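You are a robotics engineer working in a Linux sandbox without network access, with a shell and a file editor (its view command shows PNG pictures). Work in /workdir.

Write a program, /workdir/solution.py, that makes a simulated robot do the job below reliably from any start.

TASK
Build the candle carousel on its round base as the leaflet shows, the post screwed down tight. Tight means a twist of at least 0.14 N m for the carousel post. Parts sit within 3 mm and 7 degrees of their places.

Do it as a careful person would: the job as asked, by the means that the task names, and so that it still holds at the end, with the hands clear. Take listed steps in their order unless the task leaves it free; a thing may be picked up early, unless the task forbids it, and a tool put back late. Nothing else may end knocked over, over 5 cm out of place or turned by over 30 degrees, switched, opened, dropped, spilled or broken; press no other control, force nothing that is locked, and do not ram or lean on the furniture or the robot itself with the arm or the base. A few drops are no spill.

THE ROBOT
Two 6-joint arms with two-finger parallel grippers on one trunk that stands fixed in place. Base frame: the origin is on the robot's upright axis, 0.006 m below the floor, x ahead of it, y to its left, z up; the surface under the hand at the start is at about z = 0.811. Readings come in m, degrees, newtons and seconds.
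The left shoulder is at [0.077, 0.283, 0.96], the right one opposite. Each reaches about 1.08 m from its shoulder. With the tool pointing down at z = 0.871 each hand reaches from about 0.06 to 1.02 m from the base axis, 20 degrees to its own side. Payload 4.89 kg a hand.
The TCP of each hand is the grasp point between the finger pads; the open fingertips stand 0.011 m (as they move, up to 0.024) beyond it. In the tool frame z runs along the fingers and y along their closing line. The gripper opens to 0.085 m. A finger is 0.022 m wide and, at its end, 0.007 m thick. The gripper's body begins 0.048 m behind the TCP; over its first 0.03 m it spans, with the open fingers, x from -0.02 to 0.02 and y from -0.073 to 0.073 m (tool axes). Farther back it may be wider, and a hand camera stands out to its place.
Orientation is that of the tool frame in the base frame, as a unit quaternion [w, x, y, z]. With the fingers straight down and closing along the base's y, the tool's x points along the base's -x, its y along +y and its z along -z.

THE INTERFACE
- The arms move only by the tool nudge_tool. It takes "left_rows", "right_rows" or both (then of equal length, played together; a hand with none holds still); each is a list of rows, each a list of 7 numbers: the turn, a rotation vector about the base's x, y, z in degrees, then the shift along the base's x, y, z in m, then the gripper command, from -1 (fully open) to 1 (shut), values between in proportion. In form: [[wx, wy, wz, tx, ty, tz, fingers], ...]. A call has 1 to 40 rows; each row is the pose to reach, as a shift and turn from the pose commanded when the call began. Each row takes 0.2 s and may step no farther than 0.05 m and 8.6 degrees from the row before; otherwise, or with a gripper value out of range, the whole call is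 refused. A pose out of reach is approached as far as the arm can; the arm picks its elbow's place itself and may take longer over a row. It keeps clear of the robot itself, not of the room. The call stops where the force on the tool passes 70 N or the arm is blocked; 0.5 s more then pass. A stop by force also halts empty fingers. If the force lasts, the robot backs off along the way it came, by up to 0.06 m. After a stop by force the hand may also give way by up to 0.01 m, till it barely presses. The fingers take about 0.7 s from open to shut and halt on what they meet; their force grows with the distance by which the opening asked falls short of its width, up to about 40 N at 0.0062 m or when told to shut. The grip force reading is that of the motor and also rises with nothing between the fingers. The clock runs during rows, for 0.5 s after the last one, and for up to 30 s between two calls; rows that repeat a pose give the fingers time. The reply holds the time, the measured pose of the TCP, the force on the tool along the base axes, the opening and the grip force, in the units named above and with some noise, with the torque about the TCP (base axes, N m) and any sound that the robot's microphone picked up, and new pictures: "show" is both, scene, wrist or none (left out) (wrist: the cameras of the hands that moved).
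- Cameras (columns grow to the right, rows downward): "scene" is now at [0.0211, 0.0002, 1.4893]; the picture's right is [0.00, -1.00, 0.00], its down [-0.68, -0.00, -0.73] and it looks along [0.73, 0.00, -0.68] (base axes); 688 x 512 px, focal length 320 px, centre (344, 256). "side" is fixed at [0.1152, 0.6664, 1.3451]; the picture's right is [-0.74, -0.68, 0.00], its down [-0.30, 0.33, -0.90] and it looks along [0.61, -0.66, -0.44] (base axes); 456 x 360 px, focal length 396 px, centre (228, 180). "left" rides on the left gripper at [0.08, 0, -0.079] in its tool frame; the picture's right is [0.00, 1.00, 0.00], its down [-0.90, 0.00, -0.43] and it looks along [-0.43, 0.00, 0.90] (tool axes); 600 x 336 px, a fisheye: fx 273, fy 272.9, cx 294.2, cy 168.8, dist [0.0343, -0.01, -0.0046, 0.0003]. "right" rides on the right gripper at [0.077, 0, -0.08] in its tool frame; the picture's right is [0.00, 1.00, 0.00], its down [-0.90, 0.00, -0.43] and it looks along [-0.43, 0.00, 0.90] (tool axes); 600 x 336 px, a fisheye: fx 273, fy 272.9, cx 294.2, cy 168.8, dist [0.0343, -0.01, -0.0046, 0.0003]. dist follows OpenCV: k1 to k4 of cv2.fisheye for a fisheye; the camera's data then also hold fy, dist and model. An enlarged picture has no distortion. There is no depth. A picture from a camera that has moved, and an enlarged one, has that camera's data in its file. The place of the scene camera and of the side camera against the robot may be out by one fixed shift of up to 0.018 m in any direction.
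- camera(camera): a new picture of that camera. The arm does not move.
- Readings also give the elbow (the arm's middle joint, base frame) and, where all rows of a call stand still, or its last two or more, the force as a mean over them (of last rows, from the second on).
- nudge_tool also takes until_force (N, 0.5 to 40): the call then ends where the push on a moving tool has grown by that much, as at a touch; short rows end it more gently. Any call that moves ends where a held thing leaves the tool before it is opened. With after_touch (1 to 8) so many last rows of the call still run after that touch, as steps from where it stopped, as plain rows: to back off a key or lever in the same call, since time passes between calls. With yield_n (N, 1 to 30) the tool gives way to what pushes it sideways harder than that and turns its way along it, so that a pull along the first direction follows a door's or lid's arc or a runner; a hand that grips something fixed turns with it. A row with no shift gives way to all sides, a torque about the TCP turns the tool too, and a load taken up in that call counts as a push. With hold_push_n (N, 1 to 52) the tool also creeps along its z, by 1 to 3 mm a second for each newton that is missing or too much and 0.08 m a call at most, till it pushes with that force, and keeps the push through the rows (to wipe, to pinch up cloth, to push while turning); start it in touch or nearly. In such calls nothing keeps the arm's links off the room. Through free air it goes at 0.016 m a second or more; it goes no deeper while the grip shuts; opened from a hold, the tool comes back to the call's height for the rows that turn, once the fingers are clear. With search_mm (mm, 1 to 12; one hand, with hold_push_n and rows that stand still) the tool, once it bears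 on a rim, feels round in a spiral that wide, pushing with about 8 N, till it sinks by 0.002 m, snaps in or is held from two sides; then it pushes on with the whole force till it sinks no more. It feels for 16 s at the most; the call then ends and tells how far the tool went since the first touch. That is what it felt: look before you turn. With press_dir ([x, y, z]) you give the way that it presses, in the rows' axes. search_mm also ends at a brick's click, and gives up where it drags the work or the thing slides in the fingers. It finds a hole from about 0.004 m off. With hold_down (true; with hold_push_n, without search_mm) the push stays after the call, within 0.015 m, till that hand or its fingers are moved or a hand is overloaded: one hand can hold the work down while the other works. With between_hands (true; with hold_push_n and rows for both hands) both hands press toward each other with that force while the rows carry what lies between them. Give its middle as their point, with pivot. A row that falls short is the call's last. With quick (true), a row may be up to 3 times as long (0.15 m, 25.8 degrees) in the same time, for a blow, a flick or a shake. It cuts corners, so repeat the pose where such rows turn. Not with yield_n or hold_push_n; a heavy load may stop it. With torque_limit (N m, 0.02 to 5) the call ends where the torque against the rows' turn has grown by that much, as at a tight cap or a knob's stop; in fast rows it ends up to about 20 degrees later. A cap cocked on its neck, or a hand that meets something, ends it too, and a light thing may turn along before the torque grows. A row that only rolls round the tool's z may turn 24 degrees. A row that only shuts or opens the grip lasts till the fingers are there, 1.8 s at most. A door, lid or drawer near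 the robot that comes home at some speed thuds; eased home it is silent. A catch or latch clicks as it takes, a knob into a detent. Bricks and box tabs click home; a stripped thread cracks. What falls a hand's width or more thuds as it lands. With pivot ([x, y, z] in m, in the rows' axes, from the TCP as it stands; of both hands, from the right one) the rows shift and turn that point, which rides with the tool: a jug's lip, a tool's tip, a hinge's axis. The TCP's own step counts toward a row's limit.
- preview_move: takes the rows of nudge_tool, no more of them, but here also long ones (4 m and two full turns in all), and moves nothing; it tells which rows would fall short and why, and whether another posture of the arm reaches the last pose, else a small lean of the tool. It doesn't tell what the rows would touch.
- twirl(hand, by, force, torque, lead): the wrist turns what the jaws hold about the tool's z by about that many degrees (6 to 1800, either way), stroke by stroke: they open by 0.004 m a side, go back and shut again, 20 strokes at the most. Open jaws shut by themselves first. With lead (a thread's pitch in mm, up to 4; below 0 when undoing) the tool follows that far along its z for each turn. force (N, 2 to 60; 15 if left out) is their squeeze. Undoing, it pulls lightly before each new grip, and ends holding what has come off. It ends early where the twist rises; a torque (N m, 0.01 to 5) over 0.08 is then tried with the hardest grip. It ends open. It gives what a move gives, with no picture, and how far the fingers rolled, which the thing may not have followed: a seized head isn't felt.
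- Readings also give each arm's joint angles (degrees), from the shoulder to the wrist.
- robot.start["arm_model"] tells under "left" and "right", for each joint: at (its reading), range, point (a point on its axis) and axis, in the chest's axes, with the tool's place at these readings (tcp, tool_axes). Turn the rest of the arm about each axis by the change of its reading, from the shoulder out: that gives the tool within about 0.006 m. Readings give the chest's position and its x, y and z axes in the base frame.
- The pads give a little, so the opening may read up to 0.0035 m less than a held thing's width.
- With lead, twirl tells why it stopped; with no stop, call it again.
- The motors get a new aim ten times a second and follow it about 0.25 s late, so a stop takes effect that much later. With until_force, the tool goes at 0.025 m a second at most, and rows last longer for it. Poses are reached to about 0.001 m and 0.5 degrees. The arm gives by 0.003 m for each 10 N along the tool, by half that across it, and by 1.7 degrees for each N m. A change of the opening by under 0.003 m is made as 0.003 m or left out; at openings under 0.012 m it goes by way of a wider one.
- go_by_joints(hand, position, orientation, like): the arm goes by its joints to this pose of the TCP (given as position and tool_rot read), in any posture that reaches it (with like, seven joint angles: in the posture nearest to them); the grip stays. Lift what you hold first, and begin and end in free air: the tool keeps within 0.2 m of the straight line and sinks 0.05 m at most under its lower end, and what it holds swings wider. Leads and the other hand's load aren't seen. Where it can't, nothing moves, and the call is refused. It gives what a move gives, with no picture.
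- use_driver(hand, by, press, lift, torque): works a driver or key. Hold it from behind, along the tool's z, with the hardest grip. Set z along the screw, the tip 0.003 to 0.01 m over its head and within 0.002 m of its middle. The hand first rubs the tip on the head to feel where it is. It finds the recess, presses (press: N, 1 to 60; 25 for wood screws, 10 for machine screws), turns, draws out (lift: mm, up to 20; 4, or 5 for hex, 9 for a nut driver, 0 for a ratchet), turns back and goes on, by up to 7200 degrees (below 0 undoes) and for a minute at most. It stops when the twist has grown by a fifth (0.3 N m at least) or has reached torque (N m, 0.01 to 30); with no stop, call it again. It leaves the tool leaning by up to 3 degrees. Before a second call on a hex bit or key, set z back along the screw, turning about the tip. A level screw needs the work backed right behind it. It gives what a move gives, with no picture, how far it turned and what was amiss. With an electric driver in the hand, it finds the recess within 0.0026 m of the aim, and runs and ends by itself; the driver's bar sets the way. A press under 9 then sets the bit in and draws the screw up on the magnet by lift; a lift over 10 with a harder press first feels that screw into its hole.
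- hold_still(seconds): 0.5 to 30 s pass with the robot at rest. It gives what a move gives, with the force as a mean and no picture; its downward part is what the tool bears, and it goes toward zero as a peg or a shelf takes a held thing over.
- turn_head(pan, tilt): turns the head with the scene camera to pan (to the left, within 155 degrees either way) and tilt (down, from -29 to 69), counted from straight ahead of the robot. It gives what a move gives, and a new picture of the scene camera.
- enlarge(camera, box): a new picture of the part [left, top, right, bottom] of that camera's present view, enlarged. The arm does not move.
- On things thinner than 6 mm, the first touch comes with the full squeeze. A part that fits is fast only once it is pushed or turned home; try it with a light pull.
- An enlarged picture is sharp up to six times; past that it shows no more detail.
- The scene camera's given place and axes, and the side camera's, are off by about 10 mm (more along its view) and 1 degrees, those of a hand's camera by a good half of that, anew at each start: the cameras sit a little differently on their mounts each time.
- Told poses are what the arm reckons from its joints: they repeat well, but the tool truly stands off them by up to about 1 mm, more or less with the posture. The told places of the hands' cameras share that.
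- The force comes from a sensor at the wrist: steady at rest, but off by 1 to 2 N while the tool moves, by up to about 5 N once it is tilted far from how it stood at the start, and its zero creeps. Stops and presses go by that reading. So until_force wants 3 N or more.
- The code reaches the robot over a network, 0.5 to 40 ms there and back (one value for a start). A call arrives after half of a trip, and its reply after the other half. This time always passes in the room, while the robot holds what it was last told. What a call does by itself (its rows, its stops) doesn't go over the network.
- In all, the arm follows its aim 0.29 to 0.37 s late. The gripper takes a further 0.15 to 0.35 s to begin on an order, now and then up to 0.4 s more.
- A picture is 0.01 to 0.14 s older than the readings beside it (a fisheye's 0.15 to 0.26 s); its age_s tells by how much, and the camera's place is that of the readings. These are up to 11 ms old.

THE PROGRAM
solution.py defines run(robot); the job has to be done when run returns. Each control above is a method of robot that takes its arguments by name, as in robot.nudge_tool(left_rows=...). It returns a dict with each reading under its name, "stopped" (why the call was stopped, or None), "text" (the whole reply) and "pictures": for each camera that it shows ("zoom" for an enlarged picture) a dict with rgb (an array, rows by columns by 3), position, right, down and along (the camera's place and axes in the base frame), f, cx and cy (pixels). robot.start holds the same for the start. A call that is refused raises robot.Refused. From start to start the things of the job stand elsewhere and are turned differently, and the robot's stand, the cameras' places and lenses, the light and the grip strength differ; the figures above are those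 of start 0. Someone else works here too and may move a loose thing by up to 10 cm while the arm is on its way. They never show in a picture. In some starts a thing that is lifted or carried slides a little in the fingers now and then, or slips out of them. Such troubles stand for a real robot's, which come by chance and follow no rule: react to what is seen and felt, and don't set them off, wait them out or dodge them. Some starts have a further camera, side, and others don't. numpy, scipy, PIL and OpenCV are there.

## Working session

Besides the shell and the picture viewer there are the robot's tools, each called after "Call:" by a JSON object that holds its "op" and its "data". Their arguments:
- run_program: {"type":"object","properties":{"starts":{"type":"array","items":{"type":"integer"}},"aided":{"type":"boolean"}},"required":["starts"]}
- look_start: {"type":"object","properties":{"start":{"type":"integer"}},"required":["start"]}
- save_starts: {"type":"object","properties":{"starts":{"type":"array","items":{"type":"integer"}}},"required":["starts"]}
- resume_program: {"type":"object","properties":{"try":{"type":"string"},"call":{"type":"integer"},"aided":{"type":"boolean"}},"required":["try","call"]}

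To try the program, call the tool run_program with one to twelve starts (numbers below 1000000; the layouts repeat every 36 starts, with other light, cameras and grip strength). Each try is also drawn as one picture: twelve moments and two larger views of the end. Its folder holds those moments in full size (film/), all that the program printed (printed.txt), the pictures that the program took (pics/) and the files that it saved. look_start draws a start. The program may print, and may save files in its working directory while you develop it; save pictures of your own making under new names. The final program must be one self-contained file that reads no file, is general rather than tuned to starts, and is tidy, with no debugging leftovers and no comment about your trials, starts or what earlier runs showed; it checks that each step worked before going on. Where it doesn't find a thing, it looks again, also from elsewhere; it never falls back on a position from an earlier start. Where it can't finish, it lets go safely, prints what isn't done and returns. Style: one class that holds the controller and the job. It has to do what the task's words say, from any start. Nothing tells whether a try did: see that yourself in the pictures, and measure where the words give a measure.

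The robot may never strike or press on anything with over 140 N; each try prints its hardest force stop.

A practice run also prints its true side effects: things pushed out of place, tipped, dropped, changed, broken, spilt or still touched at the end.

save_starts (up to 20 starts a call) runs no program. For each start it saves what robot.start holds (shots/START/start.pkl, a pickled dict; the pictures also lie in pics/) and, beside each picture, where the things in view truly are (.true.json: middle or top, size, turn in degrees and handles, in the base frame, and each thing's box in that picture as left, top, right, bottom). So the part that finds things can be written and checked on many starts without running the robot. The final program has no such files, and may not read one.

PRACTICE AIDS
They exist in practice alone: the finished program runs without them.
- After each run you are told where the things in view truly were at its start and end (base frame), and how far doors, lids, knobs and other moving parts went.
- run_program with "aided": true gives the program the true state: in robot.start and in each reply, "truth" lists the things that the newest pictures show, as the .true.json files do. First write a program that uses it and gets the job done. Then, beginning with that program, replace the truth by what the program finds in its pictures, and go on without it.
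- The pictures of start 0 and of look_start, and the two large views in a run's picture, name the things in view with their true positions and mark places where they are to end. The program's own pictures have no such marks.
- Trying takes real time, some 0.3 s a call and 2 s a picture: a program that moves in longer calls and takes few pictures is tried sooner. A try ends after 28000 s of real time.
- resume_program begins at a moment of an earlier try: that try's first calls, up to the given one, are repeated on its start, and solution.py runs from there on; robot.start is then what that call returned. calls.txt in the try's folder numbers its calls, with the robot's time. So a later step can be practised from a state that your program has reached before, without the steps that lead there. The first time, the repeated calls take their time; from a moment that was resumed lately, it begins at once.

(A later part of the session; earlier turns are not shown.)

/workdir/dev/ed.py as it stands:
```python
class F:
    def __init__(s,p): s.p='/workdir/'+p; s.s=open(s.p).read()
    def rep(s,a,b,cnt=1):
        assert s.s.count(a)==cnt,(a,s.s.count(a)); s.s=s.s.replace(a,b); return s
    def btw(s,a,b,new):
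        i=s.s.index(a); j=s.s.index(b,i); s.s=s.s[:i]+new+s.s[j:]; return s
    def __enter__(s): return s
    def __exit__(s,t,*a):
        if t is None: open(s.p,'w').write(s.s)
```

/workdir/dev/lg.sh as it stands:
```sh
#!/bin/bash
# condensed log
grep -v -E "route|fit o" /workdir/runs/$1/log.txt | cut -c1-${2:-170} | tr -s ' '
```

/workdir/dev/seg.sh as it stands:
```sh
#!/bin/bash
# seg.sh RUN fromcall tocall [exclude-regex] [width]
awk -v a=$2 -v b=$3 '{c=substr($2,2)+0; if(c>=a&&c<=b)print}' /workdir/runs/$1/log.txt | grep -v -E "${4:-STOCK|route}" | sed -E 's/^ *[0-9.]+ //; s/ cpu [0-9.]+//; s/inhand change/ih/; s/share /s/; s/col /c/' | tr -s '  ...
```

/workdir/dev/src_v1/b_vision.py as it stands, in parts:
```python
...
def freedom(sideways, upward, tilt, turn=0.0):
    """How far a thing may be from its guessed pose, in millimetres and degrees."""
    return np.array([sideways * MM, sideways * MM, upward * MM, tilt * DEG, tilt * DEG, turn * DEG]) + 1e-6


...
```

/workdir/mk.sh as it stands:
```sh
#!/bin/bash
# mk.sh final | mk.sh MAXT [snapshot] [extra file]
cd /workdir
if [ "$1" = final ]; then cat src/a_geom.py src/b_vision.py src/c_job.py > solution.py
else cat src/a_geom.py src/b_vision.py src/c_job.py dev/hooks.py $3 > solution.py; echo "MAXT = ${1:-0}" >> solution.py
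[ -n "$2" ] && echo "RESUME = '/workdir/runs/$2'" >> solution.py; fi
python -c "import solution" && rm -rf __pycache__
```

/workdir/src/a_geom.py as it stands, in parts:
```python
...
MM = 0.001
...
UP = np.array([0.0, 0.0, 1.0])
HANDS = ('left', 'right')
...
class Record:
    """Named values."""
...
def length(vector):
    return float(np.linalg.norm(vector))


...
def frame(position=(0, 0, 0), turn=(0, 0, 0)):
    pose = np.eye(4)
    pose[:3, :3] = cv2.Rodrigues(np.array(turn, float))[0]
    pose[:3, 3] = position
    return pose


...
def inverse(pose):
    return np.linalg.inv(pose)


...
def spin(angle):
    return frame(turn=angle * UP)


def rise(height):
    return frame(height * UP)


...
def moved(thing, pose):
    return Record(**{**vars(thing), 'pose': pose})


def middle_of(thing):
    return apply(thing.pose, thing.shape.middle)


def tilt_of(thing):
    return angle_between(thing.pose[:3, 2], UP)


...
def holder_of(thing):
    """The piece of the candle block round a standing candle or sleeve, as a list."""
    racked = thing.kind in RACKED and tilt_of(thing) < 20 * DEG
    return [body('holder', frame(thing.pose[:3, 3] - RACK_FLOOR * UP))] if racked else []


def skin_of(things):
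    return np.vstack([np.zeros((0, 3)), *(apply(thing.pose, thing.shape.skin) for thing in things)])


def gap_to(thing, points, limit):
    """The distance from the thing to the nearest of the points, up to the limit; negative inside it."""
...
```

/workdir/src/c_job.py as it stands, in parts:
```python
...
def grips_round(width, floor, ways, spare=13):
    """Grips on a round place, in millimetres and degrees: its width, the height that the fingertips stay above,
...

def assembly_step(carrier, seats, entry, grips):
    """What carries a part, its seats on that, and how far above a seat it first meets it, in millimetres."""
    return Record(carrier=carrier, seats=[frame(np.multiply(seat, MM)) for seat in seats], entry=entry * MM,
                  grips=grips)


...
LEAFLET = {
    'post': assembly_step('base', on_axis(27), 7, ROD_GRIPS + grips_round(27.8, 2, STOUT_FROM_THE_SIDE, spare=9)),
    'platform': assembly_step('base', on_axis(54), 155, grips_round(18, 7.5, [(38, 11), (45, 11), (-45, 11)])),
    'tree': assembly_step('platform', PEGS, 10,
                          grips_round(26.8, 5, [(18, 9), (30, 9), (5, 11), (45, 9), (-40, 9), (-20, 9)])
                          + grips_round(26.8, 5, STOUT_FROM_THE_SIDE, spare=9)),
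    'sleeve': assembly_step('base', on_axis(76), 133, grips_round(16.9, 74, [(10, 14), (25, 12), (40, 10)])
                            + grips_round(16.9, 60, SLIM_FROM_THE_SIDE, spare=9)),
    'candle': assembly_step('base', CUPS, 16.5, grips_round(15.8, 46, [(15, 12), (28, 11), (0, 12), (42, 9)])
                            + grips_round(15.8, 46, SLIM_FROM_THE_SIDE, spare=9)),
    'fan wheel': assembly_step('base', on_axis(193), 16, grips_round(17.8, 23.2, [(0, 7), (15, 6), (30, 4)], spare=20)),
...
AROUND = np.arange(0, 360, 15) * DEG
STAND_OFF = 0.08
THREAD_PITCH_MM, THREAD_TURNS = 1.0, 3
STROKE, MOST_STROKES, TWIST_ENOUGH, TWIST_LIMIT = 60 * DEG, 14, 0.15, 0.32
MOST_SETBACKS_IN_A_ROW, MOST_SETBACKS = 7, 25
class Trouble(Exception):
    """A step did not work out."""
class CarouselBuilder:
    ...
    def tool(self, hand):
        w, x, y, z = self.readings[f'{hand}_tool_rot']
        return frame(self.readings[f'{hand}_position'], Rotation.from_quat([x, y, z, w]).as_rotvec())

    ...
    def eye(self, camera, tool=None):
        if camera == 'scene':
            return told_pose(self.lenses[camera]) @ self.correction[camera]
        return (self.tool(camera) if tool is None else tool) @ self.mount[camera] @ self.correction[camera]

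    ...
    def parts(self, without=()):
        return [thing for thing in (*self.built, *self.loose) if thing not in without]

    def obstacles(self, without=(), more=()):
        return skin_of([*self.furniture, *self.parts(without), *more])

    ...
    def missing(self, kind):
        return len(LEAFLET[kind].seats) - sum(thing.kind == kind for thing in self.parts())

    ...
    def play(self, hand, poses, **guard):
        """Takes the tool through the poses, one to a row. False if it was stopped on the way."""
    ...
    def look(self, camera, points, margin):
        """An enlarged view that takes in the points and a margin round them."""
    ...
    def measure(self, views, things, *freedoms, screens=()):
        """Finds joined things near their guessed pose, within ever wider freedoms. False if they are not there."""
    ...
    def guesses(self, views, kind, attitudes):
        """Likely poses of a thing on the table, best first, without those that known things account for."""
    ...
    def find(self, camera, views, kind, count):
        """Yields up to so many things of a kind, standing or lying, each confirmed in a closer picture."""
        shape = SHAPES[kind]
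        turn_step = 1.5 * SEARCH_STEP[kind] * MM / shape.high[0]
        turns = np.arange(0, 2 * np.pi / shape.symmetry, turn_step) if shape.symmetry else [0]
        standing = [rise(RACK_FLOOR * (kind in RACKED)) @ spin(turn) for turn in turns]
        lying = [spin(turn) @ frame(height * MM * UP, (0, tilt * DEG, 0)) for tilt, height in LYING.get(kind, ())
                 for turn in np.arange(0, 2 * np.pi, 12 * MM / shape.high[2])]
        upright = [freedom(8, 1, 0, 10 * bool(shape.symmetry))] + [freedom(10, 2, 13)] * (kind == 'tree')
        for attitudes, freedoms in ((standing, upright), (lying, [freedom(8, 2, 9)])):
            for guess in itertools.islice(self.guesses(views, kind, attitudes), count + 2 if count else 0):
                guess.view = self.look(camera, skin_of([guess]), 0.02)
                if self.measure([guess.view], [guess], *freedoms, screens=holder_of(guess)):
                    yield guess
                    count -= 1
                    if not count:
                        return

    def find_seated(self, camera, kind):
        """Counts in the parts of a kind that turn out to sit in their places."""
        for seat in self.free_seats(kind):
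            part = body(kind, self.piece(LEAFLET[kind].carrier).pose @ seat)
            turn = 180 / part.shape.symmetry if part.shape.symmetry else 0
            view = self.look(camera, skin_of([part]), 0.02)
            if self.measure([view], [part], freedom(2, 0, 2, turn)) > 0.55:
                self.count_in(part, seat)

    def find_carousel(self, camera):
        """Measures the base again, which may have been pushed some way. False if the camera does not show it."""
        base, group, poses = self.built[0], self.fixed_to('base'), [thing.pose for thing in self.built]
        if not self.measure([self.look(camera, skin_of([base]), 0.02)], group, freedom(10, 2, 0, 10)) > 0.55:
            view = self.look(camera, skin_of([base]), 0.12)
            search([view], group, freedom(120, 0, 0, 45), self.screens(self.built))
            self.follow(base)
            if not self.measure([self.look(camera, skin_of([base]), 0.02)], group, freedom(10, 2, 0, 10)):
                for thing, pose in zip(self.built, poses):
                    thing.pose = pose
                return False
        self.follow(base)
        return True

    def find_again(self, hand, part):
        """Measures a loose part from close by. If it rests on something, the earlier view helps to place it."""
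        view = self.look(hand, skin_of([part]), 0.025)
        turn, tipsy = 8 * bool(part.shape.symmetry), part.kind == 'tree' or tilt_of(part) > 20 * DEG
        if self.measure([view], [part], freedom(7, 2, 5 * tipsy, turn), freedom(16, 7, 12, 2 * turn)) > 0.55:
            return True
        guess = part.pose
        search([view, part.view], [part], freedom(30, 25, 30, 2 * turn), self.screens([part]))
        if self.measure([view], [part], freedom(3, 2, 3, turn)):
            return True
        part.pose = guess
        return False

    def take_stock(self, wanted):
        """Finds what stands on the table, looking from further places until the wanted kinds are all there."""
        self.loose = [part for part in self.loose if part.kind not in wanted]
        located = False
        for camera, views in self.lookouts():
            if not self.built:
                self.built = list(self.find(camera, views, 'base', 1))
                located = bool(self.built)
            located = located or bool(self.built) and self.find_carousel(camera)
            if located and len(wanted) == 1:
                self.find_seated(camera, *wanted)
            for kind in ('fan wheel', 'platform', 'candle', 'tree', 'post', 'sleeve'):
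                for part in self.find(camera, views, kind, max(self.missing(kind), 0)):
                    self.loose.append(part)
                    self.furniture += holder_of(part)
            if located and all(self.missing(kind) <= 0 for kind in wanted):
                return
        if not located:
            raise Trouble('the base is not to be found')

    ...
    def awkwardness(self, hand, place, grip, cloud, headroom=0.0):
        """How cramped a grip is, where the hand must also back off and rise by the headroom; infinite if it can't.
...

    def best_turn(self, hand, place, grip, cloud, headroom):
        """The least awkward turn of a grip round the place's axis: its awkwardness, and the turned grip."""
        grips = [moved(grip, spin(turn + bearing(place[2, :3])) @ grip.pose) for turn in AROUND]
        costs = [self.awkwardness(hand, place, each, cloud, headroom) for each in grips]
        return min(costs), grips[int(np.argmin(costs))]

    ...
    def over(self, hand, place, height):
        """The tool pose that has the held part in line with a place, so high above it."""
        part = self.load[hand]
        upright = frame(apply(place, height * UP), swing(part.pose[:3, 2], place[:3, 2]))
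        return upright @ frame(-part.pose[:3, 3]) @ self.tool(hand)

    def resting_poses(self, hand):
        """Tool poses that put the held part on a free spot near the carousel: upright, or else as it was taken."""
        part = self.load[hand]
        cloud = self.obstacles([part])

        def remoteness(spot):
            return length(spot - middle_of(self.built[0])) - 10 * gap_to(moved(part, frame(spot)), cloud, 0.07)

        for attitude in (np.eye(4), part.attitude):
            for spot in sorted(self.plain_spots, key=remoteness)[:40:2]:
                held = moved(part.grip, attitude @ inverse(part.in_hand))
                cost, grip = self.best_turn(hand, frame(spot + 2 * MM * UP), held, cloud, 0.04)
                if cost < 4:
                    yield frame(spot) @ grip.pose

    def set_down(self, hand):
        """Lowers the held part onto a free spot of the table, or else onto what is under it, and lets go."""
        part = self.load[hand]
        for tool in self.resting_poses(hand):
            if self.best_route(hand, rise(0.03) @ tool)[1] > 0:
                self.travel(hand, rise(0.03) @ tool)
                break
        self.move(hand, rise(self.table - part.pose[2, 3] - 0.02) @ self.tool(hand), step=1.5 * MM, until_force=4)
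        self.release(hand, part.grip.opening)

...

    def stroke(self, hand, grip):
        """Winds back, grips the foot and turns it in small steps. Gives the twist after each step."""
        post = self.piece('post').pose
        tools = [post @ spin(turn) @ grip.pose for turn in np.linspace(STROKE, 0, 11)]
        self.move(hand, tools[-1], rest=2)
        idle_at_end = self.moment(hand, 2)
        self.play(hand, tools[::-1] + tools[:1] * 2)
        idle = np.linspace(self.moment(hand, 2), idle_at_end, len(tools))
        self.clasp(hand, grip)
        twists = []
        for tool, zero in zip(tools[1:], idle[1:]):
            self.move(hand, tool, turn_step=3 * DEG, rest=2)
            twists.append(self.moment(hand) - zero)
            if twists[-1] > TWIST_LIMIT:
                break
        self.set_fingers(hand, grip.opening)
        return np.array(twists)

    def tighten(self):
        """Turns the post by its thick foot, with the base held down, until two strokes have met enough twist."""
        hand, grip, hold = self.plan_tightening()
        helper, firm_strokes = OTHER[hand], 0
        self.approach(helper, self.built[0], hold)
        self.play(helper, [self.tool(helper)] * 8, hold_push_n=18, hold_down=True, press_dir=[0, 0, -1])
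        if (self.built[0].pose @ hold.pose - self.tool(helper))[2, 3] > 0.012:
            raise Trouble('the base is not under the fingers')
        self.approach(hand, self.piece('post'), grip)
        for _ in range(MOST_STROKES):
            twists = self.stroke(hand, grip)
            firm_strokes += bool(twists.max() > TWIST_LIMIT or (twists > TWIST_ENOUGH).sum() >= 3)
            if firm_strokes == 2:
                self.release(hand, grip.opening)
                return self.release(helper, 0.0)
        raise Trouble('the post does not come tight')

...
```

```bash
cd /workdir && cat > /tmp/e.py <<'EOF'
exec(open('dev/ed.py').read())
with F('src/c_job.py') as f:
    f.rep('''        """Yields up to so many things of a kind, standing or lying, each confirmed in a closer picture."""
''','''        """Yields things of a kind, standing or lying, each confirmed in a closer picture; so many are expected.
        Doubtful ones come last, and after a vain try only from the hands' cameras."""
''')
    f.btw('''        for attitudes, freedoms in ((standing, upright), (lying''','''    def find_seated''','''        doubtful = []
        for attitudes, freedoms in ((standing, upright), (lying, [freedom(8, 2, 9)])):
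            for guess in itertools.islice(self.guesses(views, kind, attitudes), count + 2):
                guess.view = self.look(camera, skin_of([guess]), 0.02)
                guess.score = self.measure([guess.view], [guess], *freedoms, screens=holder_of(guess))
                if guess.score > SURE:
                    yield guess
                elif guess.score and (camera in HANDS or not self.tried):
                    doubtful.append(guess)
        yield from sorted(doubtful, key=lambda guess: -guess.score)

    def is_new(self, thing):
        return all(length(middle_of(thing) - middle_of(part)) > 0.014 for part in self.parts())

''')
    f.rep('''self.built = list(self.find(camera, views, 'base', 1))''','''self.built = list(itertools.islice(self.find(camera, views, 'base', 1), 1))''')
    f.rep('''                for part in self.find(camera, views, kind, max(self.missing(kind), 0)):
''','''                count = max(self.missing(kind), 0)
                for part in itertools.islice(filter(self.is_new, self.find(camera, views, kind, count)), count):
''')
    f.rep("> 0.55:\n                self.count_in","> SURE:\n                self.count_in")
    f.rep("freedom(10, 2, 0, 10)) > 0.55:","freedom(10, 2, 0, 10)) > SURE:")
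    f.rep("2 * turn)) > 0.55:","2 * turn)) > SURE:")
    f.rep("STAND_OFF = 0.08\n","STAND_OFF = 0.08\nSURE = 0.56  # the share of a thing's outline that must be met to leave no doubt\n")
    # steps with side grips
    f.rep('''def assembly_step(carrier, seats, entry, grips):
    """What carries a part, its seats on that, and how far above a seat it first meets it, in millimetres."""
    return Record(carrier=carrier, seats=[frame(np.multiply(seat, MM)) for seat in seats], entry=entry * MM,
                  grips=grips)
''','''def assembly_step(carrier, seats, entry, grips, side_grips=()):
    """What carries a part, its seats on that, and how far above a seat it first meets it, in millimetres.
    The side grips are for a part that has fallen over."""
    return Record(carrier=carrier, seats=[frame(np.multiply(seat, MM)) for seat in seats], entry=entry * MM,
                  grips=[*grips, *side_grips], handiest=[*grips[:1], *side_grips[:1]])
''')
    f.rep("ROD_GRIPS + grips_round(27.8","ROD_GRIPS, grips_round(27.8")
    f.rep('''(-20, 9)])
                          + grips_round''','''(-20, 9)]),
                          grips_round''')
    f.rep('''(40, 10)])
                            + grips_round''','''(40, 10)]),
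                            grips_round''')
    f.rep('''(42, 9)])
                            + grips_round''','''(42, 9)]),
                            grips_round''')
    f.btw('''    def resting_poses''','''    def set_down''','''    def resting_poses(self, hand):
        """Tool poses, best first, that leave the held part on a free spot where it is easy to take again:
        upright, or else lying as it was taken."""
        part = self.load[hand]
        held, cloud = moved(part.grip, inverse(part.in_hand)), self.obstacles([part])
        spots, options = [], []
        for spot in sorted(self.plain_spots, key=lambda spot: -gap_to(moved(part, frame(spot)), cloud, 0.1)):
            if all(length(spot - other) > 0.05 for other in spots):
                spots.append(spot)
        for spot, turn, attitude in itertools.product(spots[:7], AROUND[::2], (np.eye(4), part.attitude)):
            resting = moved(part, frame(spot + 2 * MM * UP) @ spin(turn) @ attitude)
            gap, cost = gap_to(resting, cloud, 0.05), self.awkwardness(hand, resting.pose, held, cloud, 0.04)
            if gap > 0.01 and cost < np.inf:
                retaking = [self.best_turn(hand, resting.pose, grip, cloud, 0.05, AROUND[::6])[0]
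                            for grip in LEAFLET[part.kind].handiest]
                options.append((cost + min(*retaking, 10) + 2 * tilt_of(resting) - 40 * gap, resting.pose @ held.pose))
        return [tool for _, tool in sorted(options, key=lambda option: option[0])[:8]]

''')
    f.rep('''    def best_turn(self, hand, place, grip, cloud, headroom):''','''    def best_turn(self, hand, place, grip, cloud, headroom, turns=AROUND):''')
    f.rep('''@ grip.pose) for turn in AROUND]
        costs''','''@ grip.pose) for turn in turns]
        costs''')
    f.rep('''        self.play(helper, [self.tool(helper)] * 8, hold_push_n=18, hold_down=True, press_dir=[0, 0, -1])
        if (self.built[0].pose @ hold.pose - self.tool(helper))[2, 3] > 0.012:
            raise Trouble('the base is not under the fingers')
''','''        self.press_down(helper)
''')
    f.rep('''    def stroke(self, hand, grip):''','''    def press_down(self, hand):
        """Bears down on the base in small steps, until the hand feels enough force to keep it from turning."""
        idle = self.readings[f'{hand}_wrist_force'][2]
        for _ in range(12):
            self.play(hand, [rise(-1.2 * MM) @ self.tool(hand)] * 3)
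            if self.readings[f'{hand}_wrist_force'][2] - idle > HOLDING_FORCE:
                return
        raise Trouble('the base is not under the fingers')

    def stroke(self, hand, grip):''')
    f.rep("THREAD_PITCH_MM, THREAD_TURNS = 1.0, 3\n","THREAD_PITCH_MM, THREAD_TURNS, HOLDING_FORCE = 1.0, 3, 11\n")
EOF
python /tmp/e.py && ./mk.sh 5 019_start50/snap98.pkl
```

```text
(no output)
```

Call:
{"op": "resume_program", "data": {"try": "019_start50", "call": 98, "aided": true}}

```text
start 50: the program ran to its end; ended at 935 s after 425 calls; force stops 0; side effects: none; picture: runs/020_start50/film.png
truly, at the start (base frame, m): carousel base middle [0.603, 0.006, 0.826], turned -78.0 degrees; carousel platform middle [0.636, -0.336, 0.817], turned 112.0 degrees; toy fir tree middle [0.77, 0.154, 0.817], turned 94.0 degrees; toy fir tree middle [0.634, 0.27, 0.838], turned -37.0 degrees; toy fir tree middle [0.667, 0.237, 0.837], turned 129.0 degrees; carousel sleeve middle [0.83, 0.139, 0.861], turned -85.0 degrees; carousel fan wheel middle [0.619, -0.187, 0.826], turned -85.0 degrees; short red candle middle [0.814, 0.339, 0.85], turned -85.0 degrees; short red candle middle [0.818, 0.289, 0.85], turned -85.0 degrees; short red candle middle [0.822, 0.239, 0.85], turned -85.0 degrees; short red candle middle [0.826, 0.189, 0.85], turned -85.0 degrees; carousel post middle [0.725, 0.418, 0.898], turned -79.0 degrees; candle carousel leaflet middle [0.833, -0.137, 0.938], turned -83.0 degrees; slow waltzes record middle [0.59, 0.428, 0.807], turned 7.0 degrees; harbor songs record middle [0.657, 0.238, 0.807], turned 46.0 degrees; tonearm middle [0.68, 0.631, 0.917], turned to 0.0 degrees (shut 0.0, open 39.0)
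truly, at the end (base frame, m): carousel base middle [0.601, 0.006, 0.826], turned -86.0 degrees; carousel platform middle [0.601, 0.006, 0.871], turned 136.0 degrees; toy fir tree middle [0.57, 0.013, 0.896], turned 46.0 degrees; toy fir tree middle [0.622, 0.028, 0.896], turned -152.0 degrees; toy fir tree middle [0.609, -0.024, 0.896], turned 131.0 degrees; carousel sleeve middle [0.6, 0.005, 0.931], turned -83.0 degrees; carousel fan wheel middle [0.601, 0.006, 1.019], turned -65.0 degrees; short red candle middle [0.645, 0.057, 0.868], turned 174.0 degrees; short red candle middle [0.557, -0.044, 0.868], turned -33.0 degrees; short red candle middle [0.55, 0.05, 0.868], turned -112.0 degrees; short red candle middle [0.651, -0.039, 0.868], turned 14.0 degrees; carousel post middle [0.601, 0.006, 0.922], turned -129.0 degrees; tonearm needle middle [0.537, 0.615, 0.91], slid to 0.0001 (shut 0.0, open 0.012); record player volume knob middle [0.464, 0.624, 0.842], turned to 0.0 degrees (shut 0.0, open 200.0); slow waltzes record middle [0.59, 0.428, 0.807], turned 7.0 degrees; tonearm middle [0.68, 0.631, 0.917], turned to 0.0 degrees (shut 0.0, open 39.0)
truly, parts that move: tonearm turns from 0 (shut) to 39 (open) degrees: 0 at the start, 0 to 0 on the way, 0 at the end; tonearm needle slides from 0 (shut) to 12 (open) mm: 0.1 at the start, 0.1 to 0.1 on the way, 0.1 at the end; record player volume knob turns from 0 (shut) to 200 (open) degrees: 0 at the start, 0 to 0 on the way, 0 at the end; sideboard top right drawer slides from 0 (shut) to 290 (open) mm: 0 at the start, 0 to 0 on the way, 0 at the end; desk phone zero key slides from 0 (shut) to 2 (open) mm: -0 at the start, -0 to -0 on the way, -0 at the end; desk phone nine key slides from 0 (shut) to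 2 (open) mm: -0 at the start, -0 to -0 on the way, -0 at the end; sideboard top left drawer slides from 0 (shut) to 290 (open) mm: 0 at the start, 0 to 0 on the way, 0 at the end; record player speed switch turns from 0 (shut) to 50 (open) degrees: -0 at the start, -0 to -0 on the way, -0 at the end
Trouble: the tree cannot be seated as it is held.
Trouble: the tree slipped out of the fingers.
The carousel is built.
12 built; troubles 2
```

```bash
cd /workdir && dev/lg.sh 020_start50 150 | grep -E "TWIST|!|TROUBLE|PLAN" ; dev/seg.sh 020_start50 250 345 'STOCK|route' 150
```

```text
 270.4 c137 TWIST [0.06 0.04 0.02 0.04 0.03 0.03 0.07 0.15 0.23 0.34] (323.0, -86.0) [-3.5, -5.4, 12.1]
 285.4 c147 TWIST [0.21 0.21 0.41] (317.0, -86.0) [-3.0, -3.4, 12.0]
 290.4 c149 PLAN platform right cost 1.74 take [ 630. -337. 839.] lean 38@-169 cam@-169 cpu 0.5
 354.1 c184 PLAN tree left cost 1.07 take [661. 227. 842.] lean 32@-115 cam@-91 cpu 1.9
 410.9 c215 PLAN tree left cost 1.10 take [627. 269. 836.] lean 30@-174 cam@-175 cpu 1.1
 465.3 c246 PLAN tree left cost 21.29 take [753. 158. 839.] lean 15@-115 cam@144 cpu 0.3
 485.4 c255 TROUBLE Trouble: the tree cannot be seated as it is held.
 504.0 c267 PLAN tree left cost -1.66 take [697. 343. 836.] lean 46@-95 cam@85 cpu 0.5
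 519.9 c274 ! nudge_tool stopped in row 5 (left hand): the held thing left the tool; the commanded pose is now the measured one []
 519.9 c274 TROUBLE Trouble: the tree slipped out of the fingers.
 528.5 c284 PLAN tree left cost -1.08 take [696. 343. 836.] lean 46@-95 cam@-95 cpu 0.6
 573.4 c305 PLAN sleeve left cost 1.16 take [819. 144. 912.] lean 40@148 cam@148 cpu 0.5
 635.6 c346 PLAN candle right cost 1.34 take [819. 187. 884.] lean 28@-162 cam@-162 cpu 1.7
 697.7 c382 PLAN candle left cost 0.79 take [808. 339. 884.] lean 15@167 cam@168 cpu 0.7
 755.2 c415 PLAN candle left cost 0.74 take [814. 290. 883.] lean 15@149 cam@150 cpu 0.5
 807.1 c446 PLAN candle left cost 0.58 take [818. 239. 883.] lean 15@-178 cam@-178 cpu 0.2
 858.1 c479 PLAN fan wheel right cost 0.31 take [ 621. -187. 852.] lean 0@38 cam@-172 cpu 0.3
c250 fit o034 tree [746. 170.5 822.5] t[54.3 -32.9] y152 s0.85 c0.56
c254 clasp left w 26.9 of 26.8 28.7 [-1.2, 0.4, 0.8]
c255 TROUBLE Trouble: the tree cannot be seated as it is held.
c264 fit o035 base [600.9 5.5 805.6] t[0. 0.1] y4 s0.85 c0.75
c265 fit o036 tree [570.6 12.7 864.9] t[-0.7 -0.3] y45 s0.11 c0.13
c266 fit o037 tree [682. 342.8 805.6] t[-0.3 0.3] y-0 s0.11 c0.76 det 0.18
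c266 fit o038 tree [684.2 354.3 807.3] t[-5.7 -15.5] y-1 s0.21 c0.83 det 0.18
c267 fit o039 tree [699.7 373. 826.3] t[-4.6 -78.2] y79 s0.69 c0.94 det 0.45
c267 STEP 7 fit tree 3 of 3
c267 PLAN tree left cost -1.66 take [697. 343. 836.] lean 46@-95 cam@85
c269 fit o040 tree [704.2 376.7 821.8] t[-3.5 -77.9] y80 s0.88 c0.87
c273 clasp left w 25.9 of 26.8 28.5 [-1.0, 1.0, 0.4]
c274 ! nudge_tool stopped in row 5 (left hand): the held thing left the tool; the commanded pose is now the measured one []
c274 TROUBLE Trouble: the tree slipped out of the fingers.
c281 fit o041 base [600.9 5.5 805.5] t[-0. 0.1] y4 s0.85 c0.76
c282 fit o042 tree [570.6 14.2 865.4] t[0.1 0.4] y45 s0.05 c0.13
c283 fit o043 tree [681.1 341.7 805.6] t[0.3 0. ] y-0 s0.13 c0.77 det 0.19
c283 fit o044 tree [679.9 352.3 811.1] t[-5.2 -15.1] y-0 s0.26 c0.83 det 0.19
c284 fit o045 tree [698.8 373.2 826.3] t[-4.4 -78. ] y79 s0.73 c0.95 det 0.44
c284 STEP 7 fit tree 3 of 3
c284 PLAN tree left cost -1.08 take [696. 343. 836.] lean 46@-95 cam@-95
c287 fit o046 tree [704.4 377.6 822.9] t[-3.7 -77.3] y79 s0.88 c0.94
c291 clasp left w 25.9 of 26.8 29.2 [-1.2, 0.4, 0.5]
c297 fit o047 platform [601.3 6.2 857.6] t[0.1 0.1] y46 s0.74 c0.88
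c297 fit o048 tree [570.9 13.1 895.8] t[0.2 -0.6] y32 s0.83 c0.41
c297 fit o049 tree [571. 13.2 895.3] t[0.3 -0.6] y32 s0.83 c0.43 | platform [601.2 6.2 857.7] t[0.1 0.1] y46 share 0.74 col 0.67
c297 COMPARE tree held off [-0.7 -0.4 31.6] t[-0.4 -0.6] y-13 ih [-0. 0.4 -0.6] t[-0.2 -0.5] y-0
c300 fit o050 platform [601.2 6. 858. ] t[0. 0.2] y46 s0.77 c0.85
c300 fit o051 tree [570.9 13.6 876.8] t[-0.1 0.1] y32 s0.84 c0.37
c300 fit o052 tree [571. 13.7 876.8] t[0. 0.1] y32 s0.82 c0.38 | platform [601.2 6. 858. ] t[0. 0.1] y46 share 0.78 col 0.75
c300 COMPARE tree held off [-0.1 0.1 12.8] t[-0. -0.1] y-14 ih [-0.3 0. 0.2] t[-0. 0.2] y0
c301 LOWER tree bears at -0.4 [-0.1 0.1 -0.4] t[-0.3 0.1] y-14 [-2.4, 0.9, 0.5] True
c305 fit o053 platform [601.1 6.2 858.7] t[-0. 0.3] y46 s0.78 c0.86
c305 fit o054 tree [571.1 14. 864. ] t[0. 0.1] y32 s0.84 c0.58
c305 fit o055 tree [570.9 14. 864.4] t[0.1 -0. ] y32 s0.84 c0.57 | platform [601.2 6.3 858.5] t[-0. 0.2] y46 share 0.78 col 0.77
c305 COMPARE tree FREE off [-0. 0.2 -0.1] t[-0.1 -0.3] y-14 ih [0.1 0.2 0.9] t[0.3 -0.2] y0
c305 STEP 8 fit sleeve 1 of 1
c305 PLAN sleeve left cost 1.16 take [819. 144. 912.] lean 40@148 cam@148
c309 fit o056 sleeve [828. 140. 812.1] t[0.3 -0.1] y0 s0.83 c0.41
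c313 clasp left w 16.6 of 16.9 29.1 [-1.4, 0.8, -0.1]
c317 fit o057 base [601.7 4.6 805.2] t[-0. 0.1] y4 s0.81 c0.77
c317 fit o058 sleeve [604.2 5.6 1032.2] t[-0.4 -0.7] y2 s0.83 c0.46
c317 fit o059 sleeve [604. 5.6 1032.2] t[-0.4 -0.7] y2 s0.79 c0.46 | base [601.8 4.7 805.3] t[-0. 0.] y4 share 0.80 col 0.77
c317 COMPARE sleeve held off [2.3 0.5 150.9] t[-0.4 -0.7] y-2 ih [3.3 -1.2 -1.2] t[-0.3 -0.3] y0
c324 fit o060 base [601.5 4.5 805.4] t[0. 0.] y4 s0.83 c0.79
c324 fit o061 sleeve [601.6 5.5 1017.1] t[0.3 -0.4] y2 s0.82 c0.43
c324 fit o062 sleeve [601.5 5.5 1017.2] t[0.3 -0.3] y2 s0.82 c0.43 | base [601.8 4.5 805.2] t[0. 0.] y4 share 0.83 col 0.79
c324 COMPARE sleeve held off [-0.4 1. 136. ] t[0.2 -0.4] y-2 ih [-0. -0.2 0. ] t[0.2 -0. ] y-0
c330 fit o063 base [601.5 4.4 805.3] t[0. 0.1] y4 s0.83 c0.77
c330 fit o064 sleeve [601.3 4.6 1016.5] t[-0.1 0.1] y2 s0.81 c0.42
c330 fit o065 sleeve [601.1 4.7 1016.6] t[-0.2 0.2] y2 s0.82 c0.41 | base [601.6 4.4 805.3] t[0. 0.] y4 share 0.83 col 0.77
c330 COMPARE sleeve held off [-0.6 0.2 135.3] t[-0.2 0.2] y-2 ih [-0.4 -0.1 0. ] t[-0. -0.] y0
c342 LOWER sleeve bears at -0.1 [-0.3 0.2 -0.1] t[0.2 -0.1] y-2 [-0.6, 1.2, 0.4] True
```

```bash
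cd /workdir && ./mk.sh 8
```

```text
(no output)
```

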